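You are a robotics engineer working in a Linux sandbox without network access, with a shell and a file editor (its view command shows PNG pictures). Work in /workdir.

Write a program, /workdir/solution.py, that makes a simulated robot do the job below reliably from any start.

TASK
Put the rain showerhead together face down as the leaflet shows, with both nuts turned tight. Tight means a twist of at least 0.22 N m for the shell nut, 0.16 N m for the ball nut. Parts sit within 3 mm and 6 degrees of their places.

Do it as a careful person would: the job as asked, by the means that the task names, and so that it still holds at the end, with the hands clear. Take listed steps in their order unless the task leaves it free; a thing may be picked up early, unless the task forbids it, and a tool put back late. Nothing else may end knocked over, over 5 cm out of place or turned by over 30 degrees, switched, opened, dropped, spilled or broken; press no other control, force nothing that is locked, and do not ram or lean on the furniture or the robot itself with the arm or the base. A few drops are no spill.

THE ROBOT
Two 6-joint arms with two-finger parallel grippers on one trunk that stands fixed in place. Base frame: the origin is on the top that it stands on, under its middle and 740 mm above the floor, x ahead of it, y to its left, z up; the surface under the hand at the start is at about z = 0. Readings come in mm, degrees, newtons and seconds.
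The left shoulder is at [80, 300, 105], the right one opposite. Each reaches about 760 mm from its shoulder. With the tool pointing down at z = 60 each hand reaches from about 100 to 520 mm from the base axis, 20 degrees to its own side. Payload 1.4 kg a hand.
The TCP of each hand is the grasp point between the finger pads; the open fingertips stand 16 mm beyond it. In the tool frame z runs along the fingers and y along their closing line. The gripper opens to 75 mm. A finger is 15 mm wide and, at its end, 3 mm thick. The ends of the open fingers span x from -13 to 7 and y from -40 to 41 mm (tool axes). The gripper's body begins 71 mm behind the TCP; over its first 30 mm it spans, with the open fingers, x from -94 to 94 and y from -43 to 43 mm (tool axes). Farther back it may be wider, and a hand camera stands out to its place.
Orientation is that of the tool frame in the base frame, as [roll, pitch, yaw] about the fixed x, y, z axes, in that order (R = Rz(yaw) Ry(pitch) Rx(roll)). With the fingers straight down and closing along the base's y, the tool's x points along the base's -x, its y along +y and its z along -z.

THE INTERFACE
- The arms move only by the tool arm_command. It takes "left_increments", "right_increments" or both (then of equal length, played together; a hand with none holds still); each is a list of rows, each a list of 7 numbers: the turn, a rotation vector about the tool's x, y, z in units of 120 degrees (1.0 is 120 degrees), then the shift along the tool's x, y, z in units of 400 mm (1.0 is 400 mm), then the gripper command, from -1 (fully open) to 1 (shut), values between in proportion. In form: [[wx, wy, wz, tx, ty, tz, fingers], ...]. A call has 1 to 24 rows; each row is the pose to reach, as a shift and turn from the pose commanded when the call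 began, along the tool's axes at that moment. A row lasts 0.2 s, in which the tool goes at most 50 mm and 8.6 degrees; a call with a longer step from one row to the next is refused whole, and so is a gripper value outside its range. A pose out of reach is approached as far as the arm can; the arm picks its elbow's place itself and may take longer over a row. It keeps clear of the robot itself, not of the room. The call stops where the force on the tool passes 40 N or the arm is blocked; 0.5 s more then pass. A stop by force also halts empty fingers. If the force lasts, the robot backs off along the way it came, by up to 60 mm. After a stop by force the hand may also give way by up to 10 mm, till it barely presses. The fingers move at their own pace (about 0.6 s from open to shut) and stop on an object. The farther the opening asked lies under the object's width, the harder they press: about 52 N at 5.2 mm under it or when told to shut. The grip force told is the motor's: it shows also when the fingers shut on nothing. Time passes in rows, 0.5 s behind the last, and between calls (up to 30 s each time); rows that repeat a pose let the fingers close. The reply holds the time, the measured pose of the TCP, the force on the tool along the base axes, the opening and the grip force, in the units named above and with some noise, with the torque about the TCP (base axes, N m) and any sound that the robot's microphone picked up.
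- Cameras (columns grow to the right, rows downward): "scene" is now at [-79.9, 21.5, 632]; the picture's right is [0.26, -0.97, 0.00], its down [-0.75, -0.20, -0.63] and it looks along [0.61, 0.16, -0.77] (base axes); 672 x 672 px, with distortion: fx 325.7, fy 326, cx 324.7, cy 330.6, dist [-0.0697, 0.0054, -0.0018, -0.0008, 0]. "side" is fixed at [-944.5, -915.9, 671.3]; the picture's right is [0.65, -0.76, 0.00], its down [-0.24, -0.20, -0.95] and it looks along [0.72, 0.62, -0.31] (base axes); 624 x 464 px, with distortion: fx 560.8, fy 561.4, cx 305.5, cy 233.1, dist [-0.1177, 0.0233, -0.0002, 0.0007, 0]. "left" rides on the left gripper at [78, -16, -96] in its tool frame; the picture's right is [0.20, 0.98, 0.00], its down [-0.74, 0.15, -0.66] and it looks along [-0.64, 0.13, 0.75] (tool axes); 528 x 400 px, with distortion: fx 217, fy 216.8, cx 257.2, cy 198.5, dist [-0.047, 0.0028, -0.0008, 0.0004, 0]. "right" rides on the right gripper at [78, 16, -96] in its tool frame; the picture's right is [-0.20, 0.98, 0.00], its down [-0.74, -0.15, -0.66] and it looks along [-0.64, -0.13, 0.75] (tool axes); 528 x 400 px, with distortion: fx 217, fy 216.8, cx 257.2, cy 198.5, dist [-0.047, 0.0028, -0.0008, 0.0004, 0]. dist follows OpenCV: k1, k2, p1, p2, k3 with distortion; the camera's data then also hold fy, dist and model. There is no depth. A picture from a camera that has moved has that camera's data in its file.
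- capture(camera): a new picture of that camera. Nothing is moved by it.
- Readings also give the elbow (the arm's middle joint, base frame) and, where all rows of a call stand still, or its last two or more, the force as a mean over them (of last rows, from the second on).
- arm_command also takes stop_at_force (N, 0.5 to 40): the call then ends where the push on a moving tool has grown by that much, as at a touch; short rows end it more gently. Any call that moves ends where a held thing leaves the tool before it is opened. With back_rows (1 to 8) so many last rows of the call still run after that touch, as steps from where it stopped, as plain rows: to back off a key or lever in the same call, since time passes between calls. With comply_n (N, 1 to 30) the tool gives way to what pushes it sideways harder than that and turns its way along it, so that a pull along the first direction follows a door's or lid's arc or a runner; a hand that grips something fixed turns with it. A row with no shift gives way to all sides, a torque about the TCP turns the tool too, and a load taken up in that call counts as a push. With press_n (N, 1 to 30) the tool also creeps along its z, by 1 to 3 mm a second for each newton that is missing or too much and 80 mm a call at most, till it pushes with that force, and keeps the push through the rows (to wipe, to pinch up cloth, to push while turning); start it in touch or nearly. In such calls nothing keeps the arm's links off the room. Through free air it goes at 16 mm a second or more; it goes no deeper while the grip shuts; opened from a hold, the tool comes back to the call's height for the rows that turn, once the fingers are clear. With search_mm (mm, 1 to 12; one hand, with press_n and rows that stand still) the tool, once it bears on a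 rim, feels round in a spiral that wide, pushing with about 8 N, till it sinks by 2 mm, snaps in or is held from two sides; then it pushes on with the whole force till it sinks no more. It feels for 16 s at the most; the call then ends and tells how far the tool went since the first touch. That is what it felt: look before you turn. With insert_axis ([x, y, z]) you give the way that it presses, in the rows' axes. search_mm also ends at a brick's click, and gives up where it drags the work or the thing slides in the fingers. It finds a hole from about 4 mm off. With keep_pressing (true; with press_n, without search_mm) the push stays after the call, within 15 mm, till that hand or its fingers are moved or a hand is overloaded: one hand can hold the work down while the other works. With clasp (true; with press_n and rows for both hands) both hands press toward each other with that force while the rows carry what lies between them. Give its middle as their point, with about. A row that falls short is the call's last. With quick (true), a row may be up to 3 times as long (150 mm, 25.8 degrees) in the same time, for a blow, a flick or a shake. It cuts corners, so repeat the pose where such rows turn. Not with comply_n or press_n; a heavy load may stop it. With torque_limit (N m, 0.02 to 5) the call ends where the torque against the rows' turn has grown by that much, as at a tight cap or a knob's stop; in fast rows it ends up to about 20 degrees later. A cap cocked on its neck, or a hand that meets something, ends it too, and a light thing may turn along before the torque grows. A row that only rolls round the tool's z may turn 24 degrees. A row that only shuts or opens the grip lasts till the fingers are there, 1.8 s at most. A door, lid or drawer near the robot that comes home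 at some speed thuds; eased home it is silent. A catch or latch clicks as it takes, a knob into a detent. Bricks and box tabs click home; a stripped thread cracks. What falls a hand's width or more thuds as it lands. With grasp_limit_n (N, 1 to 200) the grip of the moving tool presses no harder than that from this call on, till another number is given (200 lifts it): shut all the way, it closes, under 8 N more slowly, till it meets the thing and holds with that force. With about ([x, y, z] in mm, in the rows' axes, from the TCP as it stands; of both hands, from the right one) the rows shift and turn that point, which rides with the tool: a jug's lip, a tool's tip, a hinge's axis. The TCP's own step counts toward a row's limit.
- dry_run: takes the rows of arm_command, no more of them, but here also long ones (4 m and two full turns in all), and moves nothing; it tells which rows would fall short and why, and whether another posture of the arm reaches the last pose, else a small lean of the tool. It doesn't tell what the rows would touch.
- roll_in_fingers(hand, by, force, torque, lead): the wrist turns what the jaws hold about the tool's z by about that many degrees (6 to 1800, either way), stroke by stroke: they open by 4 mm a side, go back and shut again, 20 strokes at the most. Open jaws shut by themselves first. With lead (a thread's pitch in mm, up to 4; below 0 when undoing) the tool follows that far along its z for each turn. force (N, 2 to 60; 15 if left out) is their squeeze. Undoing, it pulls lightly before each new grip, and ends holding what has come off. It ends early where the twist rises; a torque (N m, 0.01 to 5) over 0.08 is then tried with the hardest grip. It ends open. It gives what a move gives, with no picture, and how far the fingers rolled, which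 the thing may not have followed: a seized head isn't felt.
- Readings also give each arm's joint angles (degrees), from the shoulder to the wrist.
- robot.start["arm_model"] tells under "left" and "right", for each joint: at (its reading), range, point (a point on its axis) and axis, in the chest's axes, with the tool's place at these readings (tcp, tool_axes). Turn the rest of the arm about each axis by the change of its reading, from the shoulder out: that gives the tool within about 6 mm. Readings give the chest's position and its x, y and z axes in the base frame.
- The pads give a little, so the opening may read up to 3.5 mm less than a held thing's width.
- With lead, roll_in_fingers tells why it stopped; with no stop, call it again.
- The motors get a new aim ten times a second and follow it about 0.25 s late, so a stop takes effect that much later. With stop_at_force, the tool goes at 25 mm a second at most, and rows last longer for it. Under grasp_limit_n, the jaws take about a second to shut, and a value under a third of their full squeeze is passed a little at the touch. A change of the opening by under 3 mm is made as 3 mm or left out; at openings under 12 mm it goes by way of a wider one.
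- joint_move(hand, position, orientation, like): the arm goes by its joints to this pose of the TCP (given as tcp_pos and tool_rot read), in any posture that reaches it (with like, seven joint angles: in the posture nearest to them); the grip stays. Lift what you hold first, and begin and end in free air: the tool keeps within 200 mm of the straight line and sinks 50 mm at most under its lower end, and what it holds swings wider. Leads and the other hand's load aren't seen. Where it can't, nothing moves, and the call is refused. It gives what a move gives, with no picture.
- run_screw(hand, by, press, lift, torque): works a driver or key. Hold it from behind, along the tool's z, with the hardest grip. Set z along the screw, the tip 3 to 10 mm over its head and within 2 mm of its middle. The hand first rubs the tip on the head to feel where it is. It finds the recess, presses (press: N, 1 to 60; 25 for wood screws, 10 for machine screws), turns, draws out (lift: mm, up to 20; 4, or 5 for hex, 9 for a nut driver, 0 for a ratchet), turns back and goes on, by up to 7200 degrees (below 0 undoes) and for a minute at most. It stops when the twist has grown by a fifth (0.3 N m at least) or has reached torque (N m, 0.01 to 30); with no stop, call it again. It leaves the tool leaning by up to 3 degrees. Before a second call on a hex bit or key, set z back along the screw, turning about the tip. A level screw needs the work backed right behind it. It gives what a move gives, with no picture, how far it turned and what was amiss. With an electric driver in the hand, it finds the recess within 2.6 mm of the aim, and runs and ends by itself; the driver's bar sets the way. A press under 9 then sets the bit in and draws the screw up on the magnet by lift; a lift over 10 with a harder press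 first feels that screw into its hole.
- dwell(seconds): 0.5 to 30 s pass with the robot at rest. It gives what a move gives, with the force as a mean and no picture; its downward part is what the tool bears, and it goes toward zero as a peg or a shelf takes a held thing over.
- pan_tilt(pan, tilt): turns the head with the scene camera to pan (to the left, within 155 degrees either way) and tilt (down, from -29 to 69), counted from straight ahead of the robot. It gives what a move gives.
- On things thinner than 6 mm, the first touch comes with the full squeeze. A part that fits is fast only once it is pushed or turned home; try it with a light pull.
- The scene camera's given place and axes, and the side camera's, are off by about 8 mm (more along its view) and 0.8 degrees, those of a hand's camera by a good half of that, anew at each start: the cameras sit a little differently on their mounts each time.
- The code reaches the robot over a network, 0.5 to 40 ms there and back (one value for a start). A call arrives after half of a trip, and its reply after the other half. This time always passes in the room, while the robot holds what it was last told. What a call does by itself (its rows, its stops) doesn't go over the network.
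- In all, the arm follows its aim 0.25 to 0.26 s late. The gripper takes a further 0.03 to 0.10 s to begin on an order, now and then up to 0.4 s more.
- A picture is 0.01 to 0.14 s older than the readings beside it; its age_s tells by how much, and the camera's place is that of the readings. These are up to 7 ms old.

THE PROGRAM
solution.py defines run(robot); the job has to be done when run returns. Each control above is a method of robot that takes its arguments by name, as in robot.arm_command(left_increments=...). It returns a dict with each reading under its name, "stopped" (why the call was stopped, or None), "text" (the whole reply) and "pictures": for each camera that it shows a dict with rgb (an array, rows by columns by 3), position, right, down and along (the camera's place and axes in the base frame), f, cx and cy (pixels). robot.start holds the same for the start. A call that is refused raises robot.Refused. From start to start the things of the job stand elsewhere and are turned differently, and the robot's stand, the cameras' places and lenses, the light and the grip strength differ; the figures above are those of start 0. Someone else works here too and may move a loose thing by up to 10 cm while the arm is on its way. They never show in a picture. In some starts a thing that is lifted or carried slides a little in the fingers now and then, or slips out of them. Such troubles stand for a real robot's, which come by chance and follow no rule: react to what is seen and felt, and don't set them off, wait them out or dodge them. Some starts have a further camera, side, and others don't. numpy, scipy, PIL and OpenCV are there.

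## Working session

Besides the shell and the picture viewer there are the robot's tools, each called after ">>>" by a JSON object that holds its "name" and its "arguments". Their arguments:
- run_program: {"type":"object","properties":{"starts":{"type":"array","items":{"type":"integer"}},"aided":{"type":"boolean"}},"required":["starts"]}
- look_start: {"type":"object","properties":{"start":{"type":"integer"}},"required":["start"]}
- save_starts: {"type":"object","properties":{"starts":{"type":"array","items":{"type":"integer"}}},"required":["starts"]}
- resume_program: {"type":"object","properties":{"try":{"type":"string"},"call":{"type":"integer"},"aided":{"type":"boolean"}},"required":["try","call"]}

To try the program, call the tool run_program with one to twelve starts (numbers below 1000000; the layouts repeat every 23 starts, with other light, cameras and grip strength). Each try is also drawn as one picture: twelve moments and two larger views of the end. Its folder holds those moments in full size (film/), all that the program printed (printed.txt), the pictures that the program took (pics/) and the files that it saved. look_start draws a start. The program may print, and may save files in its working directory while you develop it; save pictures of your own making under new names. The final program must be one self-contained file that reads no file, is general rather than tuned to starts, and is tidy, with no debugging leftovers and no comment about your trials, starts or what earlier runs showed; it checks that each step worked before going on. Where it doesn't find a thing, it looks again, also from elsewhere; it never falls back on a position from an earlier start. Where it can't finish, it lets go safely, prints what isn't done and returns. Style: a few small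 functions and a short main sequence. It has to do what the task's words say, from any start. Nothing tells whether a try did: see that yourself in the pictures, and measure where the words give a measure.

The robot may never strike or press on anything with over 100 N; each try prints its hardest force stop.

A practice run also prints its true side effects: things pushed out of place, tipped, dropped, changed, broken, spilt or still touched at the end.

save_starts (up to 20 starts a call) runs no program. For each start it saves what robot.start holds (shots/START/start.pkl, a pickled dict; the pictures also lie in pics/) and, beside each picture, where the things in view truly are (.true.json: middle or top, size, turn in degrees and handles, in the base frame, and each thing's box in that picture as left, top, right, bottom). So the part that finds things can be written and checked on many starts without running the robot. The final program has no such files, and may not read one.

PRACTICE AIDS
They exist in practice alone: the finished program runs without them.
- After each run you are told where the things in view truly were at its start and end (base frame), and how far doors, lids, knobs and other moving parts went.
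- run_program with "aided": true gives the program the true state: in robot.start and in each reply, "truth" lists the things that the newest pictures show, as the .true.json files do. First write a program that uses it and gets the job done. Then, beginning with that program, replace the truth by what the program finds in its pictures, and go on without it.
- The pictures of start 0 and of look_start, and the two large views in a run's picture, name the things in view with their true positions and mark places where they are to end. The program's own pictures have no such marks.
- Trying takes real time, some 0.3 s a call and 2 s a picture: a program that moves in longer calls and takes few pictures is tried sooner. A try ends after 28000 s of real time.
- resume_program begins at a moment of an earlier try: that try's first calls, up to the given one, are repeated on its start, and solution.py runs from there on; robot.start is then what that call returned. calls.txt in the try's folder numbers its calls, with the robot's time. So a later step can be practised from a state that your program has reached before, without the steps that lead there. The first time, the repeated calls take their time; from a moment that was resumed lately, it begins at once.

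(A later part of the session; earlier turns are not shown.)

>>> {"name": "run_program", "arguments": {"starts": [13], "aided": true}}

```text
start 13: the program crashed; ended at 82 s after 59 calls; force stops 0; side effects: rain jets is still touched; picture: runs/013_start13/film.png
truly, at the start (base frame, mm): face plate middle [418.0, 245.0, 38.0], turned -14.0 degrees; nozzle pad middle [269.0, 127.0, 10.0], turned 145.0 degrees; nozzle pad middle [332.0, -129.0, 10.0], turned 88.0 degrees; nozzle pad middle [211.0, -151.0, 10.0], turned -127.0 degrees; nozzle pad middle [562.0, 162.0, 10.0], turned 153.0 degrees; nozzle pad middle [393.0, -59.0, 10.0], turned -95.0 degrees; nozzle pad middle [522.0, -162.0, 10.0], turned 8.0 degrees; jet ring middle [492.0, -71.0, 4.0], turned 59.0 degrees; spreader disc middle [204.0, 500.0, 7.0], turned 125.0 degrees; stem seal middle [201.0, 232.0, 4.0], turned 120.0 degrees; back shell middle [553.0, 727.0, 17.0], turned 141.0 degrees; flow limiter middle [373.0, -234.0, 6.0], turned -136.0 degrees; ball seat middle [120.0, 149.0, 5.0], turned -25.0 degrees; ball joint middle [408.0, 361.0, 20.0], turned 119.0 degrees; inlet strainer middle [548.0, 304.0, 8.0], turned -42.0 degrees; shell nut middle [227.0, 347.0, 5.0], turned 40.0 degrees
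truly, at the end (base frame, mm): face plate middle [228.0, 5.0, 38.0], turned -70.0 degrees; nozzle pad middle [269.0, 127.0, 10.0], turned 145.0 degrees; nozzle pad middle [332.0, -129.0, 10.0], turned 88.0 degrees; nozzle pad middle [211.0, -151.0, 10.0], turned -127.0 degrees; nozzle pad middle [562.0, 162.0, 10.0], turned 153.0 degrees; nozzle pad middle [393.0, -59.0, 10.0], turned -95.0 degrees; nozzle pad middle [522.0, -162.0, 10.0], turned 8.0 degrees; jet ring middle [493.0, -70.0, 4.0], turned 62.0 degrees; spreader disc middle [204.0, 500.0, 7.0], turned 125.0 degrees; stem seal middle [201.0, 232.0, 4.0], turned 120.0 degrees; back shell middle [553.0, 727.0, 17.0], turned 141.0 degrees; flow limiter middle [373.0, -234.0, 6.0], turned -136.0 degrees; ball seat middle [120.0, 149.0, 5.0], turned -25.0 degrees; ball joint middle [408.0, 361.0, 20.0], turned 119.0 degrees; inlet strainer middle [548.0, 304.0, 8.0], turned -42.0 degrees; shell nut middle [227.0, 347.0, 5.0], turned 40.0 degrees
Traceback (most recent call last):
  File "/workdir/dev/x3.py", line 25, in run
    fit(w,P('jet ring')[0],(0,0,76),8,(0,0,3),R)
    ~~~^^^^^^^^^^^^^^^^^^^^^^^^^^^^^^^^^^^^^^^^^
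  File "/workdir/dev/x3.py", line 7, in fit
    S.pick(arm,part,facing,lean); say(cmp(part),'held',part.T[:3,3])
    ~~~~~~^^^^^^^^^^^^^^^^^^^^^^
  File "/workdir/dev/h.py", line 30, in w
    try: r=fn(*a,**k)
           ~~^^^^^^^^
  File "/workdir/runs/013_start13/S.py", line 915, in pick
    raise Trouble(f"the fingers did not close on the {part.name}")
S.Trouble: the fingers did not close on the jet ring
```

```bash
cd /workdir; cut -c1-220 runs/013_start13/trace.txt | head -120
```

```text
   1    1 >calibrate_mount L
   5    4 >calibrate_mount R
   9   10 travel L [249.3 316.6 140. ] = None [1] [ 0.1 -2.7 -0.9]
  11   12 travel R [ 249.3 -316.6  140. ] = None [1] [ 0.6 -1.1 -2.4]
  13   14 travel L [236.2 152.2 140. ] = None [1] [-0.5  0.7 -1. ]
  14   14 look L stseal:0.91/2 nopad:0.77/5 shnut:0.94/1 nopad:0.89/1 nopad:0.86/1 spdisc:0.88/0 nopad:0.83/2 faplat:0.71/1 jering:0.89/0
  15   18 travel L [295.6 190.1 140. ] = None [1] [-0.4  0.8 -1. ]
  16   18 look L nopad:0.79/1 baseat:0.92/0 nopad:0.82/1 nopad:0.83/0 nopad:0.80/0 faplat:0.86/1
  17   21 travel L [282.2 359.5 140. ] = None [1] [ 0.1  0.2 -0.5]
  18   21 look L shnut:0.90/0 stseal:0.89/1 spdisc:0.92/2 nopad:0.87/2 instra:0.72/0 bajoin:0.76/0 faplat:0.88/0
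  19   24 travel L [335.7 251.4 140. ] = None [1] [ 0.5  0.2 -1.4]
  20   24 look L shnut:0.93/1/c0.6 nopad:0.87/0 spdisc:0.88/0 faplat:0.87/0 bajoin:0.55/2
  21   26 travel L [249.3 316.6 140. ] = None [1] [ 1.  0. -0.]
  21   26 L [ 0.2  0.5  0.4  3.   2.7 -6.3] [14.9 11.2  0.5]
  22   28 travel R [ 236.2 -152.2  140. ] = None [1] [-2.  -0.7 -3.4]
  23   28 look R nopad:0.90/1 nopad:0.87/2 fllimi:0.87/0 nopad:0.68/4 nopad:0.69/3 jering:0.86/0
  24   32 travel R [ 295.6 -190.1  140. ] = None [1] [ 0.2 -0.3  0.1]
  25   32 look R fllimi:0.78/3 nopad:0.76/1 nopad:0.87/2 nopad:0.85/0 nopad:0.77/1 jering:0.78/0
  26   35 travel R [ 282.2 -359.5  140. ] = None [1] [-0.6  0.8  0.3]
  27   35 look R nopad:0.87/1 fllimi:0.88/2 nopad:0.84/0 nopad:0.87/0 jering:0.82/0
  28   37 travel R [ 335.7 -251.4  140. ] = None [1] [ 0.4 -0.9  0. ]
  29   37 look R fllimi:0.84/1 nopad:0.82/0 jering:0.70/0
  30   40 travel R [ 249.3 -316.6  140. ] = None [1] [-0.4  0.5  0.9]
  30   40 R [ 0.3  0.1 -0.  -2.5  1.5  2. ] [-7.9  1.4 -1. ]
  30   40 CHECKPOINT 30 
  30   40 choose_grasp L face_plate (15,25,35) = (1.00,-8.72,15) [0]
  30   40 >pick L face_plate -8.72 15
  31   42  travel L [415.7 245.2 116.2] = None [1] [-2.2  0.5  0.7]
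  32   42  look L faplat:0.84/1 bajoin:0.86/1 instra:0.83/0 nopad:0.86/0
  33   44  poise L [415.2 245.5  66.9] [ 1.2  0.  16. ] 6 3 = None [1] [ 6.1 -1.5 -0.3]
  34   44  look L faplat:0.80/1
  34   44  poise L [415.2 245.5  66.9] [ 1.2  0.  16. ] 6 0.90 = None [0] [ 5.9 -0.7 -0.5]
  35   46  dip L [415.2 245.5  66.9] [ 1.2  0.  16. ] = 0.83 [1] [ 0.8  0.5 -0.6] [-4.1  0.2  0. ] 
  36   48  shut L 45 = None [1] 25.40 43.70
  38   49  look L faplat:0.79/1
  38   49 >set_down L [230.   0.   0.] -60.46
  39   53  travel L [229.1   1.9  97.5] = None [1] [-0.7  4.4 -9.1]
  47   64  poise L [229.1   1.9  67.5] [15.4 -0.4 65.7] 6 5 = None [8] [ 1.8 -5.1  0.8]
  48   65  dip L [229.1   1.9  67.5] [15.4 -0.4 65.7] 2 = 0.76 [1] [ 1.1 -5.5  0.2] [-0.9  2.7  1.6] face plate: est [228.1   4.2  38.8] tilt 0.8 true [228   5  38] y-70 t0
  51   68  look L faplat:0.83/7
  51   68 face plate: est [228.    4.2  38. ] tilt 0.0 true [228   5  38] y-70 t0
  51   68 CHECKPOINT 51 
  52   71 travel L [249.3 316.6 140. ] = None [1] [0.2 0.5 0.8]
  52   71 choose_grasp R jet_ring (15,0,25,35,45) . = (1.72,27.97,15) [0]
  52   71 >pick R jet_ring 27.97 15
  53   74  travel R [489.1 -71.8  52.9] = None [1] [0.1 0.5 4.2]
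  54   74  look R jering:0.71/0 nopad:0.83/1
  55   76  poise R [489.2 -72.1  19.9] [ 1.2  0.  16. ] 6 3 = None [1] [ 6.9  0.4 -0.2]
  56   76  look R jering:0.74/1
  56   76  poise R [489.2 -72.1  19.9] [ 1.2  0.  16. ] 6 0.90 = None [0] [6.8 0.4 0.5]
  57   78  dip R [489.2 -72.1  19.9] [ 1.2  0.  16. ] = 5.27 [1] [5.3 1.1 0.4] [-1.4 -0.4  2. ] 
  58   79  dip R [489.2 -72.1  19.9] [ 1.2  0.  16. ] = 2.40 [1] [2.3 1.6 0.2] [-6.  -3.1 -0.6] 
  59   82  shut R 15 = None [1] 42.90 11.50
  59   82 !pick Trouble('the fingers did not close on the jet ring')
```

```bash
cd /workdir && ls -la . src dev && wc -l src/* dev/*.py
```

```text
.:
total 4200
drwxr-xr-x  8 agent agent    4096 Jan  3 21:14 .
drwxr-xr-x 22 root  root     4096 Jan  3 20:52 ..
drwxr-xr-x  3 agent agent    4096 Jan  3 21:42 dev
-rw-r--r--  1 agent agent    1063 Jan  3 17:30 lay.py
-rw-r--r--  1 agent agent 2017751 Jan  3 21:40 m1.png
-rw-r--r--  1 agent agent 2233791 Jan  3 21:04 m2.png
drwxr-xr-x  2 agent agent    4096 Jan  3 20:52 pics
drwxr-xr-x 19 agent agent    4096 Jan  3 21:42 runs
drwxr-xr-x 42 agent agent    4096 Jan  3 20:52 shots
-rw-r--r--  1 agent agent      65 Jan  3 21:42 solution.py
drwxr-xr-x  3 agent agent    4096 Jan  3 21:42 src
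drwxr-xr-x  3 agent agent    4096 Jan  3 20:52 start0

dev:
total 265704
drwxr-xr-x 3 agent agent     4096 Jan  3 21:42 .
drwxr-xr-x 8 agent agent     4096 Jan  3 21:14 ..
drwxr-xr-x 2 agent agent     4096 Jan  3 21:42 __pycache__
-rw-r--r-- 1 agent agent     3721 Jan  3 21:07 base.py
-rw-r--r-- 1 agent agent     4061 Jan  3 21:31 cal1.py
-rw-r--r-- 1 agent agent     2258 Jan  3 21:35 cal2.py
-rw-r--r-- 1 agent agent     1196 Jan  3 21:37 cal3.py
-rw-r--r-- 1 agent agent     1812 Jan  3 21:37 cal4.py
-rw-r--r-- 1 agent agent 33827161 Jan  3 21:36 cal_0.pkl
-rw-r--r-- 1 agent agent 39031938 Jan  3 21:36 cal_1.pkl
-rw-r--r-- 1 agent agent 18703858 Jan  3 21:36 cal_10.pkl
-rw-r--r-- 1 agent agent 39000200 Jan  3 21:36 cal_22.pkl
-rw-r--r-- 1 agent agent 37711722 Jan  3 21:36 cal_3.pkl
-rw-r--r-- 1 agent agent 39253619 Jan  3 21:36 cal_5.pkl
-rw-r--r-- 1 agent agent 39042031 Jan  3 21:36 cal_8.pkl
-rw-r--r-- 1 agent agent     3742 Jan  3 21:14 collect.py
-rw-r--r-- 1 agent agent     1072 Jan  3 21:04 crops.py
-rw-r--r-- 1 agent agent     1435 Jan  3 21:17 dots.py
-rw-r--r-- 1 agent agent     1196 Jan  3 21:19 fine.py
-rw-r--r-- 1 agent agent     1132 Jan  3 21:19 fr2.py
-rw-r--r-- 1 agent agent      636 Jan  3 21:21 fr3.py
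-rw-r--r-- 1 agent agent      849 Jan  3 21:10 frp.py
-rw-r--r-- 1 agent agent     3071 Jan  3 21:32 geo.py
-rw-r--r-- 1 agent agent 25366999 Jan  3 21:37 grips.pkl
-rw-r--r-- 1 agent agent     5747 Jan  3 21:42 h.py
-rw-r--r-- 1 agent agent     1616 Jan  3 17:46 kin.py
-rw-r--r-- 1 agent agent     2985 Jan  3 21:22 mot.py
-rw-r--r-- 1 agent agent      775 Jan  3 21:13 mounts.py
-rw-r--r-- 1 agent agent      901 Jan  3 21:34 ov.py
-rw-r--r-- 1 agent agent     1311 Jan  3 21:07 plot.py
-rw-r--r-- 1 agent agent     2115 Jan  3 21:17 rec.py
-rw-r--r-- 1 agent agent      882 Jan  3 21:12 tex.py
-rw-r--r-- 1 agent agent      600 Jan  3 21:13 tops.py
-rw-r--r-- 1 agent agent      781 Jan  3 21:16 v1.py
-rw-r--r-- 1 agent agent     1136 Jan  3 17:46 ws.py
-rw-r--r-- 1 agent agent     2034 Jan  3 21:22 x1.py
-rw-r--r-- 1 agent agent      841 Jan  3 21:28 x2.py
-rw-r--r-- 1 agent agent     2110 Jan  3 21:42 x3.py

src:
total 68
drwxr-xr-x 3 agent agent  4096 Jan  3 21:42 .
drwxr-xr-x 8 agent agent  4096 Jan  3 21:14 ..
drwxr-xr-x 2 agent agent  4096 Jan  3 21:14 __pycache__
-rw-r--r-- 1 agent agent  4502 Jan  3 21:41 a_geometry.py
-rw-r--r-- 1 agent agent  9252 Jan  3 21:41 b_shapes.py
-rw-r--r-- 1 agent agent  7217 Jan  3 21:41 c_vision.py
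-rw-r--r-- 1 agent agent  6039 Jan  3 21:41 d_world.py
-rw-r--r-- 1 agent agent 10713 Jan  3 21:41 e_arm.py
-rw-r--r-- 1 agent agent  7011 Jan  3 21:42 g_handling.py
      0 src/__pycache__
    139 src/a_geometry.py
    186 src/b_shapes.py
    124 src/c_vision.py
    144 src/d_world.py
    215 src/e_arm.py
    168 src/g_handling.py
     78 dev/base.py
     65 dev/cal1.py
     36 dev/cal2.py
     15 dev/cal3.py
     25 dev/cal4.py
     69 dev/collect.py
     17 dev/crops.py
     22 dev/dots.py
     25 dev/fine.py
     26 dev/fr2.py
     15 dev/fr3.py
     14 dev/frp.py
     45 dev/geo.py
     98 dev/h.py
     37 dev/kin.py
     53 dev/mot.py
     11 dev/mounts.py
     16 dev/ov.py
     21 dev/plot.py
     44 dev/rec.py
     14 dev/tex.py
     13 dev/tops.py
     15 dev/v1.py
     26 dev/ws.py
     35 dev/x1.py
     16 dev/x2.py
     31 dev/x3.py
   1858 totalwc: src/__pycache__: Is a directory
```

```bash
cd /workdir && cat src/a_geometry.py src/b_shapes.py
```

```text
"""Puts the rain showerhead together, face down, in the leaflet's order."""
from types import SimpleNamespace

import cv2
import numpy as np
from scipy import ndimage
from scipy.linalg import block_diag
from scipy.spatial import ConvexHull
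from scipy.spatial.transform import Rotation

# ---------------------------------------------------------------- geometry
# Lengths are in mm, angles in degrees, poses are 4 x 4 matrices.

UP = np.array([0.0, 0.0, 1.0])


def pose(position=(0, 0, 0), rotation=np.eye(3)):
    T = np.eye(4)
    T[:3, :3], T[:3, 3] = rotation, position
    return T


def turn(vector):
    return cv2.Rodrigues(np.radians(np.asarray(vector, float)))[0]


def turn_vector(rotation):
    return Rotation.from_matrix(rotation).as_rotvec(degrees=True)


def inverse(T):
    return pose(-T[:3, :3].T @ T[:3, 3], T[:3, :3].T)


def apply(T, points):
    return np.asarray(points, float) @ T[:3, :3].T + T[:3, 3]


def upright(position, yaw=0.0):
    return pose(position, turn([0, 0, yaw]))


def raised(T, height):
    return pose([0, 0, height]) @ T


def nudged(T, change):
    """T shifted by change[:3] and turned by change[3:], both in its own axes."""
    return T @ pose(change[:3], turn(change[3:]))


def difference(A, B):
    """The change that nudges A onto B."""
    D = inverse(A) @ B
    return np.r_[D[:3, 3], turn_vector(D[:3, :3])]


def bearing(vector):
    return np.degrees(np.arctan2(vector[1], vector[0]))


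def heading(angle):
    return np.array([np.cos(np.radians(angle)), np.sin(np.radians(angle)), 0.0])


def wrap(angle, period=360.0):
    return (angle + period / 2) % period - period / 2


def norm(v):
    return np.linalg.norm(v, axis=-1)


def unit(v):
    return v / np.maximum(norm(v), 1e-9)[..., None]


# -------------------------------------------------------------- kinematics
# Joints: swing, shoulder, elbow, wrist pitch, wrist yaw, roll. Poses count from the arm's foot.

BASES = {"left": np.array([60.0, 300.0, 0.0]), "right": np.array([60.0, -300.0, 0.0])}
SHOULDER = np.array([20.0, 0.0, 105.0])
UPPER_ARM = np.array([0.0, 0.0, 264.0])
FOREARM = np.array([-60.0, 0.0, 245.0])
WRIST = np.array([0.0, 0.0, 74.0])
HAND = np.array([44.0, 0.0, 166.3])
JOINT_LOW = np.array([-145.0, -85.0, 3.0, -87.5, -86.0, -117.5])
JOINT_HIGH = np.array([145.0, 115.0, 172.0, 87.5, 86.0, 117.5])


def chain(q):
    """The shoulder, elbow, two wrist points and TCP, and the tool's rotation."""
    swing = turn([0, 0, q[0]])
    points = [swing @ SHOULDER]
    for link, pitch in zip((UPPER_ARM, FOREARM, WRIST), np.cumsum(q[1:4])):
        R = swing @ turn([0, pitch, 0])
        points.append(points[-1] + R @ link)
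    R = R @ turn([q[4], 0, 0]) @ turn([0, 0, q[5]])
    return np.array(points + [points[-1] + R @ HAND]), R


def forward(q):
    points, R = chain(q)
    return pose(points[-1], R)


def joints_for(T):
    """Joint angles for a tool pose; beyond reach the elbow comes out under its limit."""
    centre = T[:3, 3] - T[:3, :3] @ HAND
    swing = bearing(centre)
    M = turn([0, 0, -swing]) @ T[:3, :3]
    pitch = np.degrees(np.arctan2(M[0, 2], M[2, 2])) % 360
    yaw = -np.degrees(np.arcsin(np.clip(M[1, 2], -1, 1)))
    roll = np.degrees(np.arctan2(M[1, 0], M[1, 1]))
    x, _, z = turn([0, 0, -swing]) @ centre - turn([0, pitch, 0]) @ WRIST - SHOULDER
    a, b = norm(UPPER_ARM), norm(FOREARM)
    bend = np.arccos(np.clip((x * x + z * z - a * a - b * b) / (2 * a * b), -1, 1))
    shoulder = np.degrees(np.arctan2(x, z) - np.arctan2(b * np.sin(bend), a + b * np.cos(bend)))
    elbow = np.degrees(bend - np.arctan2(FOREARM[0], FOREARM[2]))
    return np.array([swing, shoulder, elbow, pitch - shoulder - elbow, yaw, roll])


def spare_travel(q):
    return min((q - JOINT_LOW).min(), (JOINT_HIGH - q).min())


def gravity_torques(q):
    """About what the arm's weight puts on each joint, in N m."""
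    points, R = chain(np.r_[0, q[1:]])
    centres = np.vstack([(points[:3] + points[1:4]) / 2, points[3] + R @ [10, 0, 70]])
    weights = np.array([0.0128, 0.0098, 0.0059, 0.0088])
    x, y = (centres[3] - points[3])[:2] * weights[3]
    pitching = [weights[k:] @ (centres[k:, 0] - points[k, 0]) for k in range(3)]
    return np.array([0, *pitching, -y * np.cos(np.radians(q[1:4].sum())), R[:, 2] @ [-y, x, 0]])


def pointing(position, facing, lean=0.0):
    """A tool pose with the fingers down, leaning forward along the bearing that its camera faces."""
    return pose(position, turn([0, 0, facing]) @ turn([0, 180 - lean, 0]))
from a_geometry import *

# ------------------------------------------------------------------ shapes
# A mark is a short piece of something visible: its point, its direction and its look.

EDGE, BRIGHT_LINE, DARK_LINE = 0, 1, 2


def circle(radius, z, look=EDGE, centre=(0, 0, 0), span=360):
    count = int(np.clip(radius * span / 150, 14, 60))
    a = np.radians((np.arange(count) + 0.5) / count * span - span / 2)
    points = np.c_[radius * np.cos(a), radius * np.sin(a), z + 0 * a] + centre
    return np.c_[points, -np.sin(a), np.cos(a), 0 * a, look + 0 * a]


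def stroke(start, end, count, look=EDGE):
    start, end = np.array([start, end], float)
    points = start + np.outer((np.arange(count) + 0.5) / count, end - start)
    return np.c_[points, np.tile([*unit(end - start), look], (count, 1))]


def dot(radius, angle, z):
    point = heading(angle) * radius + UP * z
    return np.vstack([stroke(point - axis, point + axis, 1, DARK_LINE) for axis in np.eye(3)[:2]])


def mirrored(*marks):
    return np.vstack([np.vstack(marks) * [1, side, 1, 1, side, 1, 1] for side in (1, -1)])


def sixfold(*marks):
    m = np.vstack(marks)
    turns = [turn([0, 0, 60 * k]) for k in range(6)]
    return np.vstack([np.c_[m[:, :3] @ R, m[:, 3:6] @ R, m[:, 6]] for R in turns])


class Block:
    """A convex solid."""

    def __init__(self, corners):
        self.corners = np.array(corners, float)
        self.planes = np.unique(ConvexHull(self.corners).equations.round(4), axis=0)

    def hides(self, points, eye, margin=2.0):
        near, far = (p @ self.planes[:, :3].T + self.planes[:, 3] - margin for p in (points, eye))
        crossing = near / (near - far + 1e-9)
        enters = np.where(near > far, crossing, 0).max(1, initial=0)
        return enters < np.where(near > far, 1, crossing).min(1, initial=1)


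class Shape:
    """A turned part, from its profile of (radius, height), with the origin under its middle."""

    def __init__(self, profile, colour=None, marks=None, extra=(), slab=None, period=0):
        self.profile = np.array(profile, float)
        self.colour, self.slab, self.period = colour, slab, period
        corners = [circle(r, z) for r, z in profile if r > 0]
        self.marks = np.vstack([*(marks or corners), *extra])
        self.radius = max(norm(self.marks[:, :2]).max(), self.profile[:, 0].max())
        self.height = self.profile[:, 1].max()
        self.tiers = [(self.radius, min(self.height, 13)), *[(r, z) for r, z in profile if z > 13]]
        self.middle = UP * self.height / 2
        self.extent = np.hypot(self.radius, self.height / 2)
        section = np.zeros((320, 320), np.uint8)
        cv2.fillPoly(section, [np.int32(self.profile * 4 + [0, 4])], 1)
        self.section = cv2.erode(section, np.ones((3, 3))) > 0
        steps = np.diff(self.profile, axis=0)
        self.walls = np.array([[*(start + step * (k + 0.5) / count), *unit(step[::-1] * [1, -1])]
                               for start, step in zip(self.profile, steps)
                               for count in [int(norm(step) / 3.14) + 1] for k in range(count)])
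        self.points = self.surface()

    def hides(self, points, eye):
        hidden = self.slab.hides(points, eye, -0.3) if self.slab else np.zeros(len(points), bool)
        rays = unit(eye - points)
        along = np.sum((self.middle - points) * rays, axis=1)
        half = np.sqrt(np.maximum(self.extent ** 2 + along ** 2 - norm(self.middle - points) ** 2, 0))
        near = (half > 0) & (along + half > 0)
        steps = np.linspace(np.maximum(along - half, 0.7), along + half, int(self.extent * 0.6) + 12).T[near]
        x, y, z = np.moveaxis(points[near, None] + steps[..., None] * rays[near, None], 2, 0)
        cells = np.clip([z * 4 + 4.5, np.sqrt(x * x + y * y) * 4 + 0.5], 0, 319).astype(int)
        hidden[near] |= self.section[tuple(cells)].any(1)
        return hidden

    def outline(self, eye):
        """The marks, and the lines along which the outer walls turn away from the eye."""
        r, z, out, up = self.walls[self.walls[:, 2] > 0.1].T
        cosine = (out * r + up * (z - eye[2])) / (out * norm(eye[:2]) + 1e-9)
        marks = [self.marks]
        for side in (1, -1):
            a = np.arctan2(eye[1], eye[0]) + side * np.arccos(np.clip(cosine, -1, 1))
            points = np.c_[r * np.cos(a), r * np.sin(a), z]
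            along = unit(np.cross(np.c_[out * np.cos(a), out * np.sin(a), up], points - eye))
            marks.append(np.c_[points, along, EDGE + 0 * a][np.abs(cosine) < 1])
        return np.vstack(marks)

    def surface(self):
        points = np.vstack([circle(r, z)[::3, :3] for r, z in self.walls[:, :2]])
        if self.slab:
            top = self.slab.corners[self.slab.corners[:, 2] > 0]
            points = np.vstack([points[::3], top * [0.5, 0.5, 1], top * [0.85, 0.85, 1]])
        return points[::len(points) // 120 + 1]


def ring(inner, outer, bottom, top, colour):
    return Shape([(inner, bottom), (outer, bottom), (outer, top), (inner, top)], colour)


def face_plate():
    rows = [(35, 11), (46, 17), (56, 7), (56, 20), (65, 10), (65, 21)]
    sector = sixfold(mirrored(*[dot(r, angle, 3.3) for r, angle in rows]), dot(46, 0, 3.3), dot(65, 0, 3.3),
                     stroke(heading(30) * 30 + UP * 8.6, heading(30) * 68 + UP * 8.6, 6, BRIGHT_LINE))
    marks = [sector, circle(73.7, 12.9, BRIGHT_LINE), circle(26.3, 8.9, BRIGHT_LINE),
             circle(13, 3.3), circle(13, 46.1), circle(12.5, 75.6), circle(10.1, 75.5)]
    profile = [(0, 0), (75, 0), (75, 13), (72, 13), (72, 3), (13, 3), (13, 76), (10, 76), (10, 70), (0, 70)]
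    return Shape(profile, marks=marks, period=60)


def nozzle_pad():
    """The origin is under the boss and x points to the plate's rim."""
    inner, outer = np.array([-19.8, 13.4, 0]), np.array([13, 32.5, 0])
    marks = [circle(3.8, 19.5)]
    for z in (0.8, 8.4):
        arc = circle(70, z, centre=(-47.7, 0, 0), span=54)[::2]
        marks += [arc, mirrored(stroke(inner + UP * z, outer + UP * z, 9),
                                stroke(inner + UP * z, inner * [1, 0, 0] + UP * z, 3))]
    plan = np.vstack([arc[:, :3] * [1, 1, 0], inner, outer, inner * [1, -1, 0], outer * [1, -1, 0]])
    slab = Block(np.vstack([plan + UP * 0.8, plan + UP * 8.4]))
    return Shape([(3, 8), (6.2, 8), (6.2, 18), (3.8, 19.5)], "blue", marks, slab=slab, period=360)


def spreader_disc():
    holes = sixfold(circle(7.9, 4.3, centre=(48, 0, 0)))
    profile = [(13.5, 1.4), (69.0, 1.4), (69.0, 4.0), (19.8, 4.0), (19.8, 14.1), (13.5, 14.1)]
    return Shape(profile, "white", extra=[holes], period=60)


def back_shell():
    profile = [(72, 0), (74.6, 0), (74.6, 4), (70, 11), (21, 24), (21, 35), (13.5, 35), (13.5, 20)]
    return Shape(profile, marks=[circle(74.6, 4), circle(21, 24), circle(21, 35), circle(13.5, 35)])


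def ball_joint():
    ball = [(25 * np.sin(a) / 2, 11 - 25 * np.cos(a) / 2) for a in np.radians(np.arange(30, 136, 15))]
    profile = [(0, 0), *ball, (10.3, 20.8), (10.3, 38), (7.0, 38.6), (7.0, 30), (0, 30)]
    return Shape(profile, marks=[circle(10.3, 20.8), circle(9.7, 38.6), circle(7.0, 38.6)])


def ball_nut():
    profile = [(14, 0), (17.4, 0), (17.4, 31), (11.0, 31.8), (11.0, 29), (14, 29)]
    return Shape(profile, marks=[circle(17.4, -0.2), circle(17.3, 30.9), circle(11.0, 31.8)])


SHAPES = {
    "face plate": face_plate(),
    "jet ring": ring(13.6, 23.9, 0.4, 8.3, "black"),
    "nozzle pad": nozzle_pad(),
    "spreader disc": spreader_disc(),
    "stem seal": ring(13.5, 18.9, 0.7, 7.6, "red"),
    "back shell": back_shell(),
    "shell nut": ring(13.4, 20.9, 0.5, 10.3, "brass"),
    "flow limiter": ring(0, 8.9, 0.5, 11.2, "green"),
    "ball seat": ring(9.4, 12.8, 0.3, 9.2, "yellow"),
    "ball joint": ball_joint(),
    "ball nut": ball_nut(),
    "inlet strainer": Shape([(0, 0.6), (6.3, 0.6), (6.3, 7.9), (9.5, 7.9), (9.5, 15.3), (6.0, 15.3), (0, 15.3)], "orange"),
}

# The gripper in the tool frame; a finger's y counts from its inner face.
FINGER = np.array([(x, y, z) for z, back, front, thick in
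                   [(16, -5, 6, 3), (6, -16, 6, 4), (-42, -55, 7, 20), (-64, -94, 7, 22)]
                   for x in (back, front) for y in (0, thick)])
FINGERS = {side: Block(FINGER * [1, side, 1]) for side in (1, -1)}
FINGER_EDGES = np.vstack([stroke((5.7, 3.5, 12.3), (6.1, 7.6, -12), 10), stroke((6.1, 7.6, -12), (6.4, 14.9, -30), 8),
                          stroke((-16.5, 0.6, 6), (-33.6, 0.6, -20), 10), stroke((5.7, 1.3, 15.6), (5.7, 2.3, 15.6), 3)])
PALM = Block([(x, y, z) for x in (-85, -5) for y in (-45, 45) for z in (-55, -90)])
TIP = np.array([0.0, 0.0, 16.0])


def gripper_balls(gap):
    """Balls (x, y, z, radius) that cover the fingers, the palm, the wrist and the camera."""
    finger = [(0, 2, 11, 5), (-4, 3, 0, 9), (-3, 5, -16, 10), (-20, 5, -16, 10), (-6, 9, -35, 14),
              (-32, 9, -35, 14), (-6, 10, -55, 15), (-32, 10, -55, 15), (-58, 10, -55, 15), (-82, 10, -66, 15)]
    fingers = [(x, side * (y + gap / 2), z, r) for x, y, z, r in finger for side in (1, -1)]
    return np.array(fingers + [(-44, 0, -100, 45), (-44, 0, -160, 45), (15, 0, -120, 15), (45, 0, -115, 18),
                               (87, 15, -106, 22), (87, -15, -106, 22)])
```

```bash
cd /workdir && cat src/c_vision.py src/d_world.py
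```

```text
from b_shapes import *

# ---------------------------------------------------------------- pictures

HUES = {"red": (3, 11), "orange": (21, 10), "brass": (37, 12), "yellow": (44, 12),
        "green": (122, 35), "blue": (203, 25)}


def sample(image, pixels, how=cv2.INTER_LINEAR):
    flat = np.float32(pixels).reshape(len(pixels), -1, 2)
    values = cv2.remap(image, flat, None, how, borderMode=cv2.BORDER_REPLICATE)
    return values.reshape(pixels.shape[:-1] + image.shape[2:])


def ramp(value, low, high):
    return np.clip((value - low) / (high - low), 0, 1)


class Picture:
    """A camera picture with the grey of the table made neutral, and its edge directions."""

    def __init__(self, data):
        self.focal = np.array([data["f"], data.get("fy", data["f"])])
        self.centre = np.array([data["cx"], data["cy"]])
        self.lens = np.array(data.get("dist", [0.0] * 5), float)
        rgb = np.float32(data["rgb"])
        self.size = np.array(rgb.shape[1::-1])
        some = cv2.resize(rgb, (48, 48), interpolation=cv2.INTER_AREA).reshape(-1, 3) + 1
        dark = some[some.sum(1) <= np.median(some.sum(1))]
        self.rgb = rgb / np.median(dark / dark.mean(1, keepdims=True), axis=0)
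        self.soft = cv2.GaussianBlur(self.rgb, (0, 0), 0.8)
        dx, dy = (cv2.Sobel(self.soft, -1, *order, scale=1 / 8) for order in ((1, 0), (0, 1)))
        tensor = [cv2.transform(product, np.full((1, 3), 1 / 3)) for product in (dx * dx, dy * dy, dx * dy)]
        xx, yy, xy = (cv2.GaussianBlur(t, (0, 0), 0.7) for t in tensor)
        self.grain = max(np.sqrt(np.percentile((xx + yy)[::4, ::4], 35)), 0.3)
        self.directions = np.dstack([xx - yy, 2 * xy]) / (xx + yy + (3 * self.grain) ** 2)[..., None]

    def project(self, points):
        x, y = np.clip(points[:, :2] / np.maximum(points[:, 2:], 1), -1.8, 1.8).T
        k1, k2, p1, p2, k3 = self.lens
        s = x * x + y * y
        radial = 1 + s * (k1 + s * (k2 + s * k3)) + 2 * (p1 * y + p2 * x)
        return np.c_[x * radial + p2 * s, y * radial + p1 * s] * self.focal + self.centre

    def ray(self, pixel):
        flat = ((pixel - self.centre) / self.focal).reshape(1, 1, 2)
        return unit(np.r_[cv2.undistortPoints(flat, np.eye(3), self.lens).ravel(), 1])

    def shows(self, points, border=4):
        pixels = self.project(points)
        return (points[:, 2] > 20) & np.all((pixels > border) & (pixels < self.size - border), axis=1)

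    def marks(self, T, marks):
        """Where marks appear, and the direction across them."""
        pixels = self.project(apply(T, marks[:, :3]))
        along = unit(self.project(apply(T, marks[:, :3] + 0.1 * marks[:, 3:6])) - pixels)
        return pixels, along[:, ::-1] * [1, -1]

    def likeness(self, colour, pixels):
        """From 0 to 1: how well the picture has this colour at rows of pixels."""
        hue, saturation, value = cv2.split(cv2.cvtColor(sample(self.soft, pixels), cv2.COLOR_RGB2HSV))
        if colour == "white":
            return ramp(value, 90, 140) * ramp(saturation, 0.4, 0.25)
        if colour == "black":
            return ramp(value, 110, 75)
        middle, width = HUES[colour]
        return ramp(np.abs(wrap(hue - middle)), 1.5 * width, 0.7 * width) * ramp(saturation, 0.15, 0.3)

    def offsets(self, pixels, across, looks, reach):
        """For each mark: how far across it the best match lies, and how clear that is."""
        steps = np.arange(-6.5, 6.6, 0.5)
        line = pixels[:, None] + steps[:, None] * across[:, None]
        beside = (across[:, ::-1] * [1, -1])[:, None] * 0.8
        strip = sum(sample(self.rgb, line + k * beside, cv2.INTER_CUBIC) for k in (-1, 0, 1)) / 3
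        slope = norm(ndimage.gaussian_filter1d(strip, 1.3, axis=1, order=1)) * 2 / np.sqrt(3)
        grey = strip.mean(2)
        ridge = ndimage.gaussian_filter1d(grey, 1.6, axis=1) - ndimage.gaussian_filter1d(grey, 3.5, axis=1)
        response = np.choose(looks.astype(int)[:, None], [slope, ridge, -ridge])[:, 3:-3]
        before, here, after = response[:, :-2], response[:, 1:-1], response[:, 2:]
        peaks = np.maximum(here, 0) * (here >= before) * (here > after)
        best = np.arange(len(pixels)), (peaks * np.exp(-(steps[4:-4] / reach) ** 2)).argmax(1)
        between = (after - before)[best] / np.maximum((2 * here - before - after)[best], 1e-6) / 4
        clarity = peaks[best] ** 2 / (peaks[best] ** 2 + (4 * self.grain) ** 2)
        return steps[4:-4][best[1]] + np.clip(between, -0.25, 0.25), clarity

    def slide(self, T, marks, spread, colour=None, surface=()):
        """T moved across the picture, within its spread, to where the marks match best; and their score."""
        middle = marks[:, :3].mean(0, keepdims=True)
        centre = apply(T, middle)
        pixel = self.project(centre)[0]
        moves = np.array([self.project(apply(nudged(T, d), middle))[0] - pixel for d in np.eye(6)])
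        spread = moves.T @ spread @ moves + np.eye(2)
        wide, high = np.minimum(3.5 * np.sqrt(np.diag(spread)), 45).astype(int)
        shifts = np.mgrid[-wide:wide + 1, -high:high + 1].reshape(2, -1).T
        distance = np.sum(shifts @ np.linalg.inv(spread) * shifts, axis=1)
        keep = (distance < 13) & ((shifts.sum(1) % 2 == 0) | (len(shifts) < 600))
        shifts, distance = shifts[keep], distance[keep]
        lines = marks[marks[:, 6] != DARK_LINE]
        pixels, across = self.marks(T, lines[::len(lines) // 120 + 1] if len(lines) else marks)
        x, y = across.T
        found = sample(self.directions, pixels[:, None] + shifts)
        score = np.einsum("msk,mk->s", found, np.c_[x * x - y * y, 2 * x * y]) / len(pixels)
        if colour and len(surface):
            score += 0.6 * (self.likeness(colour, self.project(apply(T, surface))[:, None] + shifts).mean(0) - 1)
        best = np.argmax(score - 0.012 * distance)
        return pose(self.ray(pixel + shifts[best]) * norm(centre) - centre[0]) @ T, score[best]

    def refine(self, T, marks, expected, spread):
        """Fits T to the marks' matches. Gives it with what they tell of it, and the share that agrees."""
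        prior = np.linalg.inv(spread + np.diag([0.3] * 3 + [0.1] * 3))
        for reach in (3.0, 2.5, 2.0, 1.5, 1.5, None):
            pixels, across = self.marks(T, marks)
            offsets, clarity = self.offsets(pixels, across, marks[:, 6], reach or 1.5)
            shifted = [self.project(apply(T, marks[:, :3] + axis)) - pixels for axis in np.eye(3) * 0.1]
            pull = np.einsum("amk,mk->ma", shifted, across) * 10
            slopes = np.c_[pull, np.radians(np.cross(marks[:, :3], pull))]
            weights = clarity / (1 + (offsets / (0.33 * (reach or 1.5))) ** 2)
            weighted = slopes.T * weights / (0.3 ** 2 * (1 + weights.sum() / 20))
            information, tug = weighted @ slopes, weighted @ offsets
            if reach:
                T = nudged(T, np.linalg.solve(information + prior, tug + prior @ difference(T, expected)))
        change = difference(expected, T)
        return SimpleNamespace(T=T, information=information, tug=tug, marks=marks, surprise=change @ prior @ change,
                               agreement=np.mean(clarity * (np.abs(offsets) < 0.8)))
from c_vision import *

# ------------------------------------------------- what is known, and how well
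# One Kalman filter holds the arms' errors, the cameras' mounts and the parts' poses.


def carried(T):
    """Takes a small shift and turn from T's own axes to those of its parent."""
    R = T[:3, :3]
    A = np.kron(np.eye(2), R)
    A[:3, 3:] = np.radians(np.cross(T[:3, 3], R.T).T)
    return A


class Body:
    """Something whose pose T is counted from its parent: the room, a hand or the plate."""

    def __init__(self, world, T, sigmas, parent=None):
        self.world, self.T, self.parent = world, T, parent
        self.slot = world.add(self, sigmas)

    def pose(self):
        return self.parent.pose() @ self.T if self.parent else self.T

    def position(self):
        return self.pose()[:3, 3]

    def hangs_from(self, other):
        return self.parent is other or bool(self.parent and self.parent.hangs_from(other))

    def adjust(self, change):
        self.T = nudged(self.T, change)

    def freedom(self):
        return np.eye(6)

    def motions(self):
        """How the body moves in the room with each unknown of the filter."""
        J = self.parent.motions() if self.parent else np.zeros((6, len(self.world.spread)))
        J[:, self.slot] += carried(self.pose()) @ self.freedom()
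        return J

    def seen_from(self, other=None):
        """Its pose as counted from another body, and how that changes with each unknown."""
        T, J = self.pose(), self.motions()
        if other is None:
            return T, carried(inverse(T)) @ J
        return inverse(other.pose()) @ T, carried(inverse(T)) @ (J - other.motions())

    def loosen(self, sigmas):
        self.world.spread[self.slot, self.slot] += np.diag(np.square(sigmas))

    def reset(self, T, sigmas, parent=None):
        self.T, self.parent = T, parent
        self.world.spread[self.slot] = self.world.spread[:, self.slot] = 0
        self.loosen(sigmas)

    def attach(self, parent):
        F = np.eye(len(self.world.spread))
        self.T, F[self.slot] = self.seen_from(parent)
        self.parent, self.world.spread = parent, F @ self.world.spread @ F.T

    def assume(self, other, T, sigmas):
        """Takes in that the body is at T from the other, within sigmas along and about its own axes."""
        self.world.learn(self, other, T, np.diag(np.asarray(sigmas, float) ** -2))


class Part(Body):
    def __init__(self, world, name):
        super().__init__(world, np.eye(4), np.zeros(6))
        self.name, self.shape, self.known = name, SHAPES[name], False


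class World:
    def __init__(self):
        self.bodies, self.spread = [], np.zeros((0, 0))
        self.arms, self.parts = [], []

    def add(self, body, sigmas):
        self.bodies.append(body)
        self.spread = block_diag(self.spread, np.diag(np.square(sigmas)))
        return slice(len(self.spread) - len(sigmas), len(self.spread))

    def learn(self, body, other, T, information, tug=0):
        """Takes in that the body was found at T as counted from the other."""
        done = np.zeros(len(self.spread))
        for _ in range(3):
            expected, H = body.seen_from(other)
            gain = self.spread @ H.T @ np.linalg.inv(np.eye(6) + information @ H @ self.spread @ H.T)
            change = gain @ (information @ (difference(expected, T) + H @ done) + tug) - done
            for each in self.bodies:
                each.adjust(change[each.slot])
            done += change
            if np.abs(change).max() < 0.7:
                break
        spread = self.spread - gain @ information @ (H @ self.spread)
        self.spread = (spread + spread.T) / 2

    def solids(self):
        solids = [(part.pose(), part.shape) for part in self.parts if part.known]
        for arm in self.arms:
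            solids += [(arm.pose() @ pose([0, side * arm.gap / 2, 0]), FINGERS[side]) for side in FINGERS]
            solids.append((arm.pose(), PALM))
        return solids

    def in_sight(self, picture, camera, points):
        C = camera.pose()
        free = picture.shows(apply(inverse(C), points))
        for T, solid in self.solids():
            if free.any():
                free[free] = ~solid.hides(*(apply(inverse(T), p) for p in (points[free], C[:3, 3])))
        return free

    def match(self, picture, camera, part, guesses=((0,) * 6,)):
        """Fits the part to the picture near where it is expected; None if too little of it shows."""
        expected, H = part.seen_from(camera)
        spread, shape, tries = H @ self.spread @ H.T, part.shape, []
        if not picture.shows(apply(expected, [shape.middle]), -shape.radius / 2)[0]:
            return None
        for T in [nudged(expected, guess) for guess in guesses]:
            marks = shape.outline(inverse(T)[:3, 3])
            free = self.in_sight(picture, camera, apply(camera.pose() @ T, np.vstack([marks[:, :3], shape.points])))
            marks, surface = marks[free[:len(marks)]], shape.points[free[len(marks):]]
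            if len(marks) >= 20:
                tries.append((*picture.slide(T, marks, spread, shape.colour, surface), marks, surface))
        if not tries:
            return None
        T, score, marks, surface = max(tries, key=lambda each: each[1])
        found = picture.refine(T, marks, expected, spread)
        found.score = score
        found.colour = 1.0
        if shape.colour and len(surface):
            found.colour = picture.likeness(shape.colour, picture.project(apply(found.T, surface))[None]).mean()
        return found

    def observe(self, picture, camera, parts):
        """Learns from each of the parts that the picture shows where expected, and gives those."""
        seen = []
        for part in parts:
            found = self.match(picture, camera, part)
            if found and found.agreement > 0.42 and found.colour > 0.5 and found.surprise < 25:
                self.learn(part, camera, found.T, found.information, found.tug)
                seen.append(part)
        return seen
```

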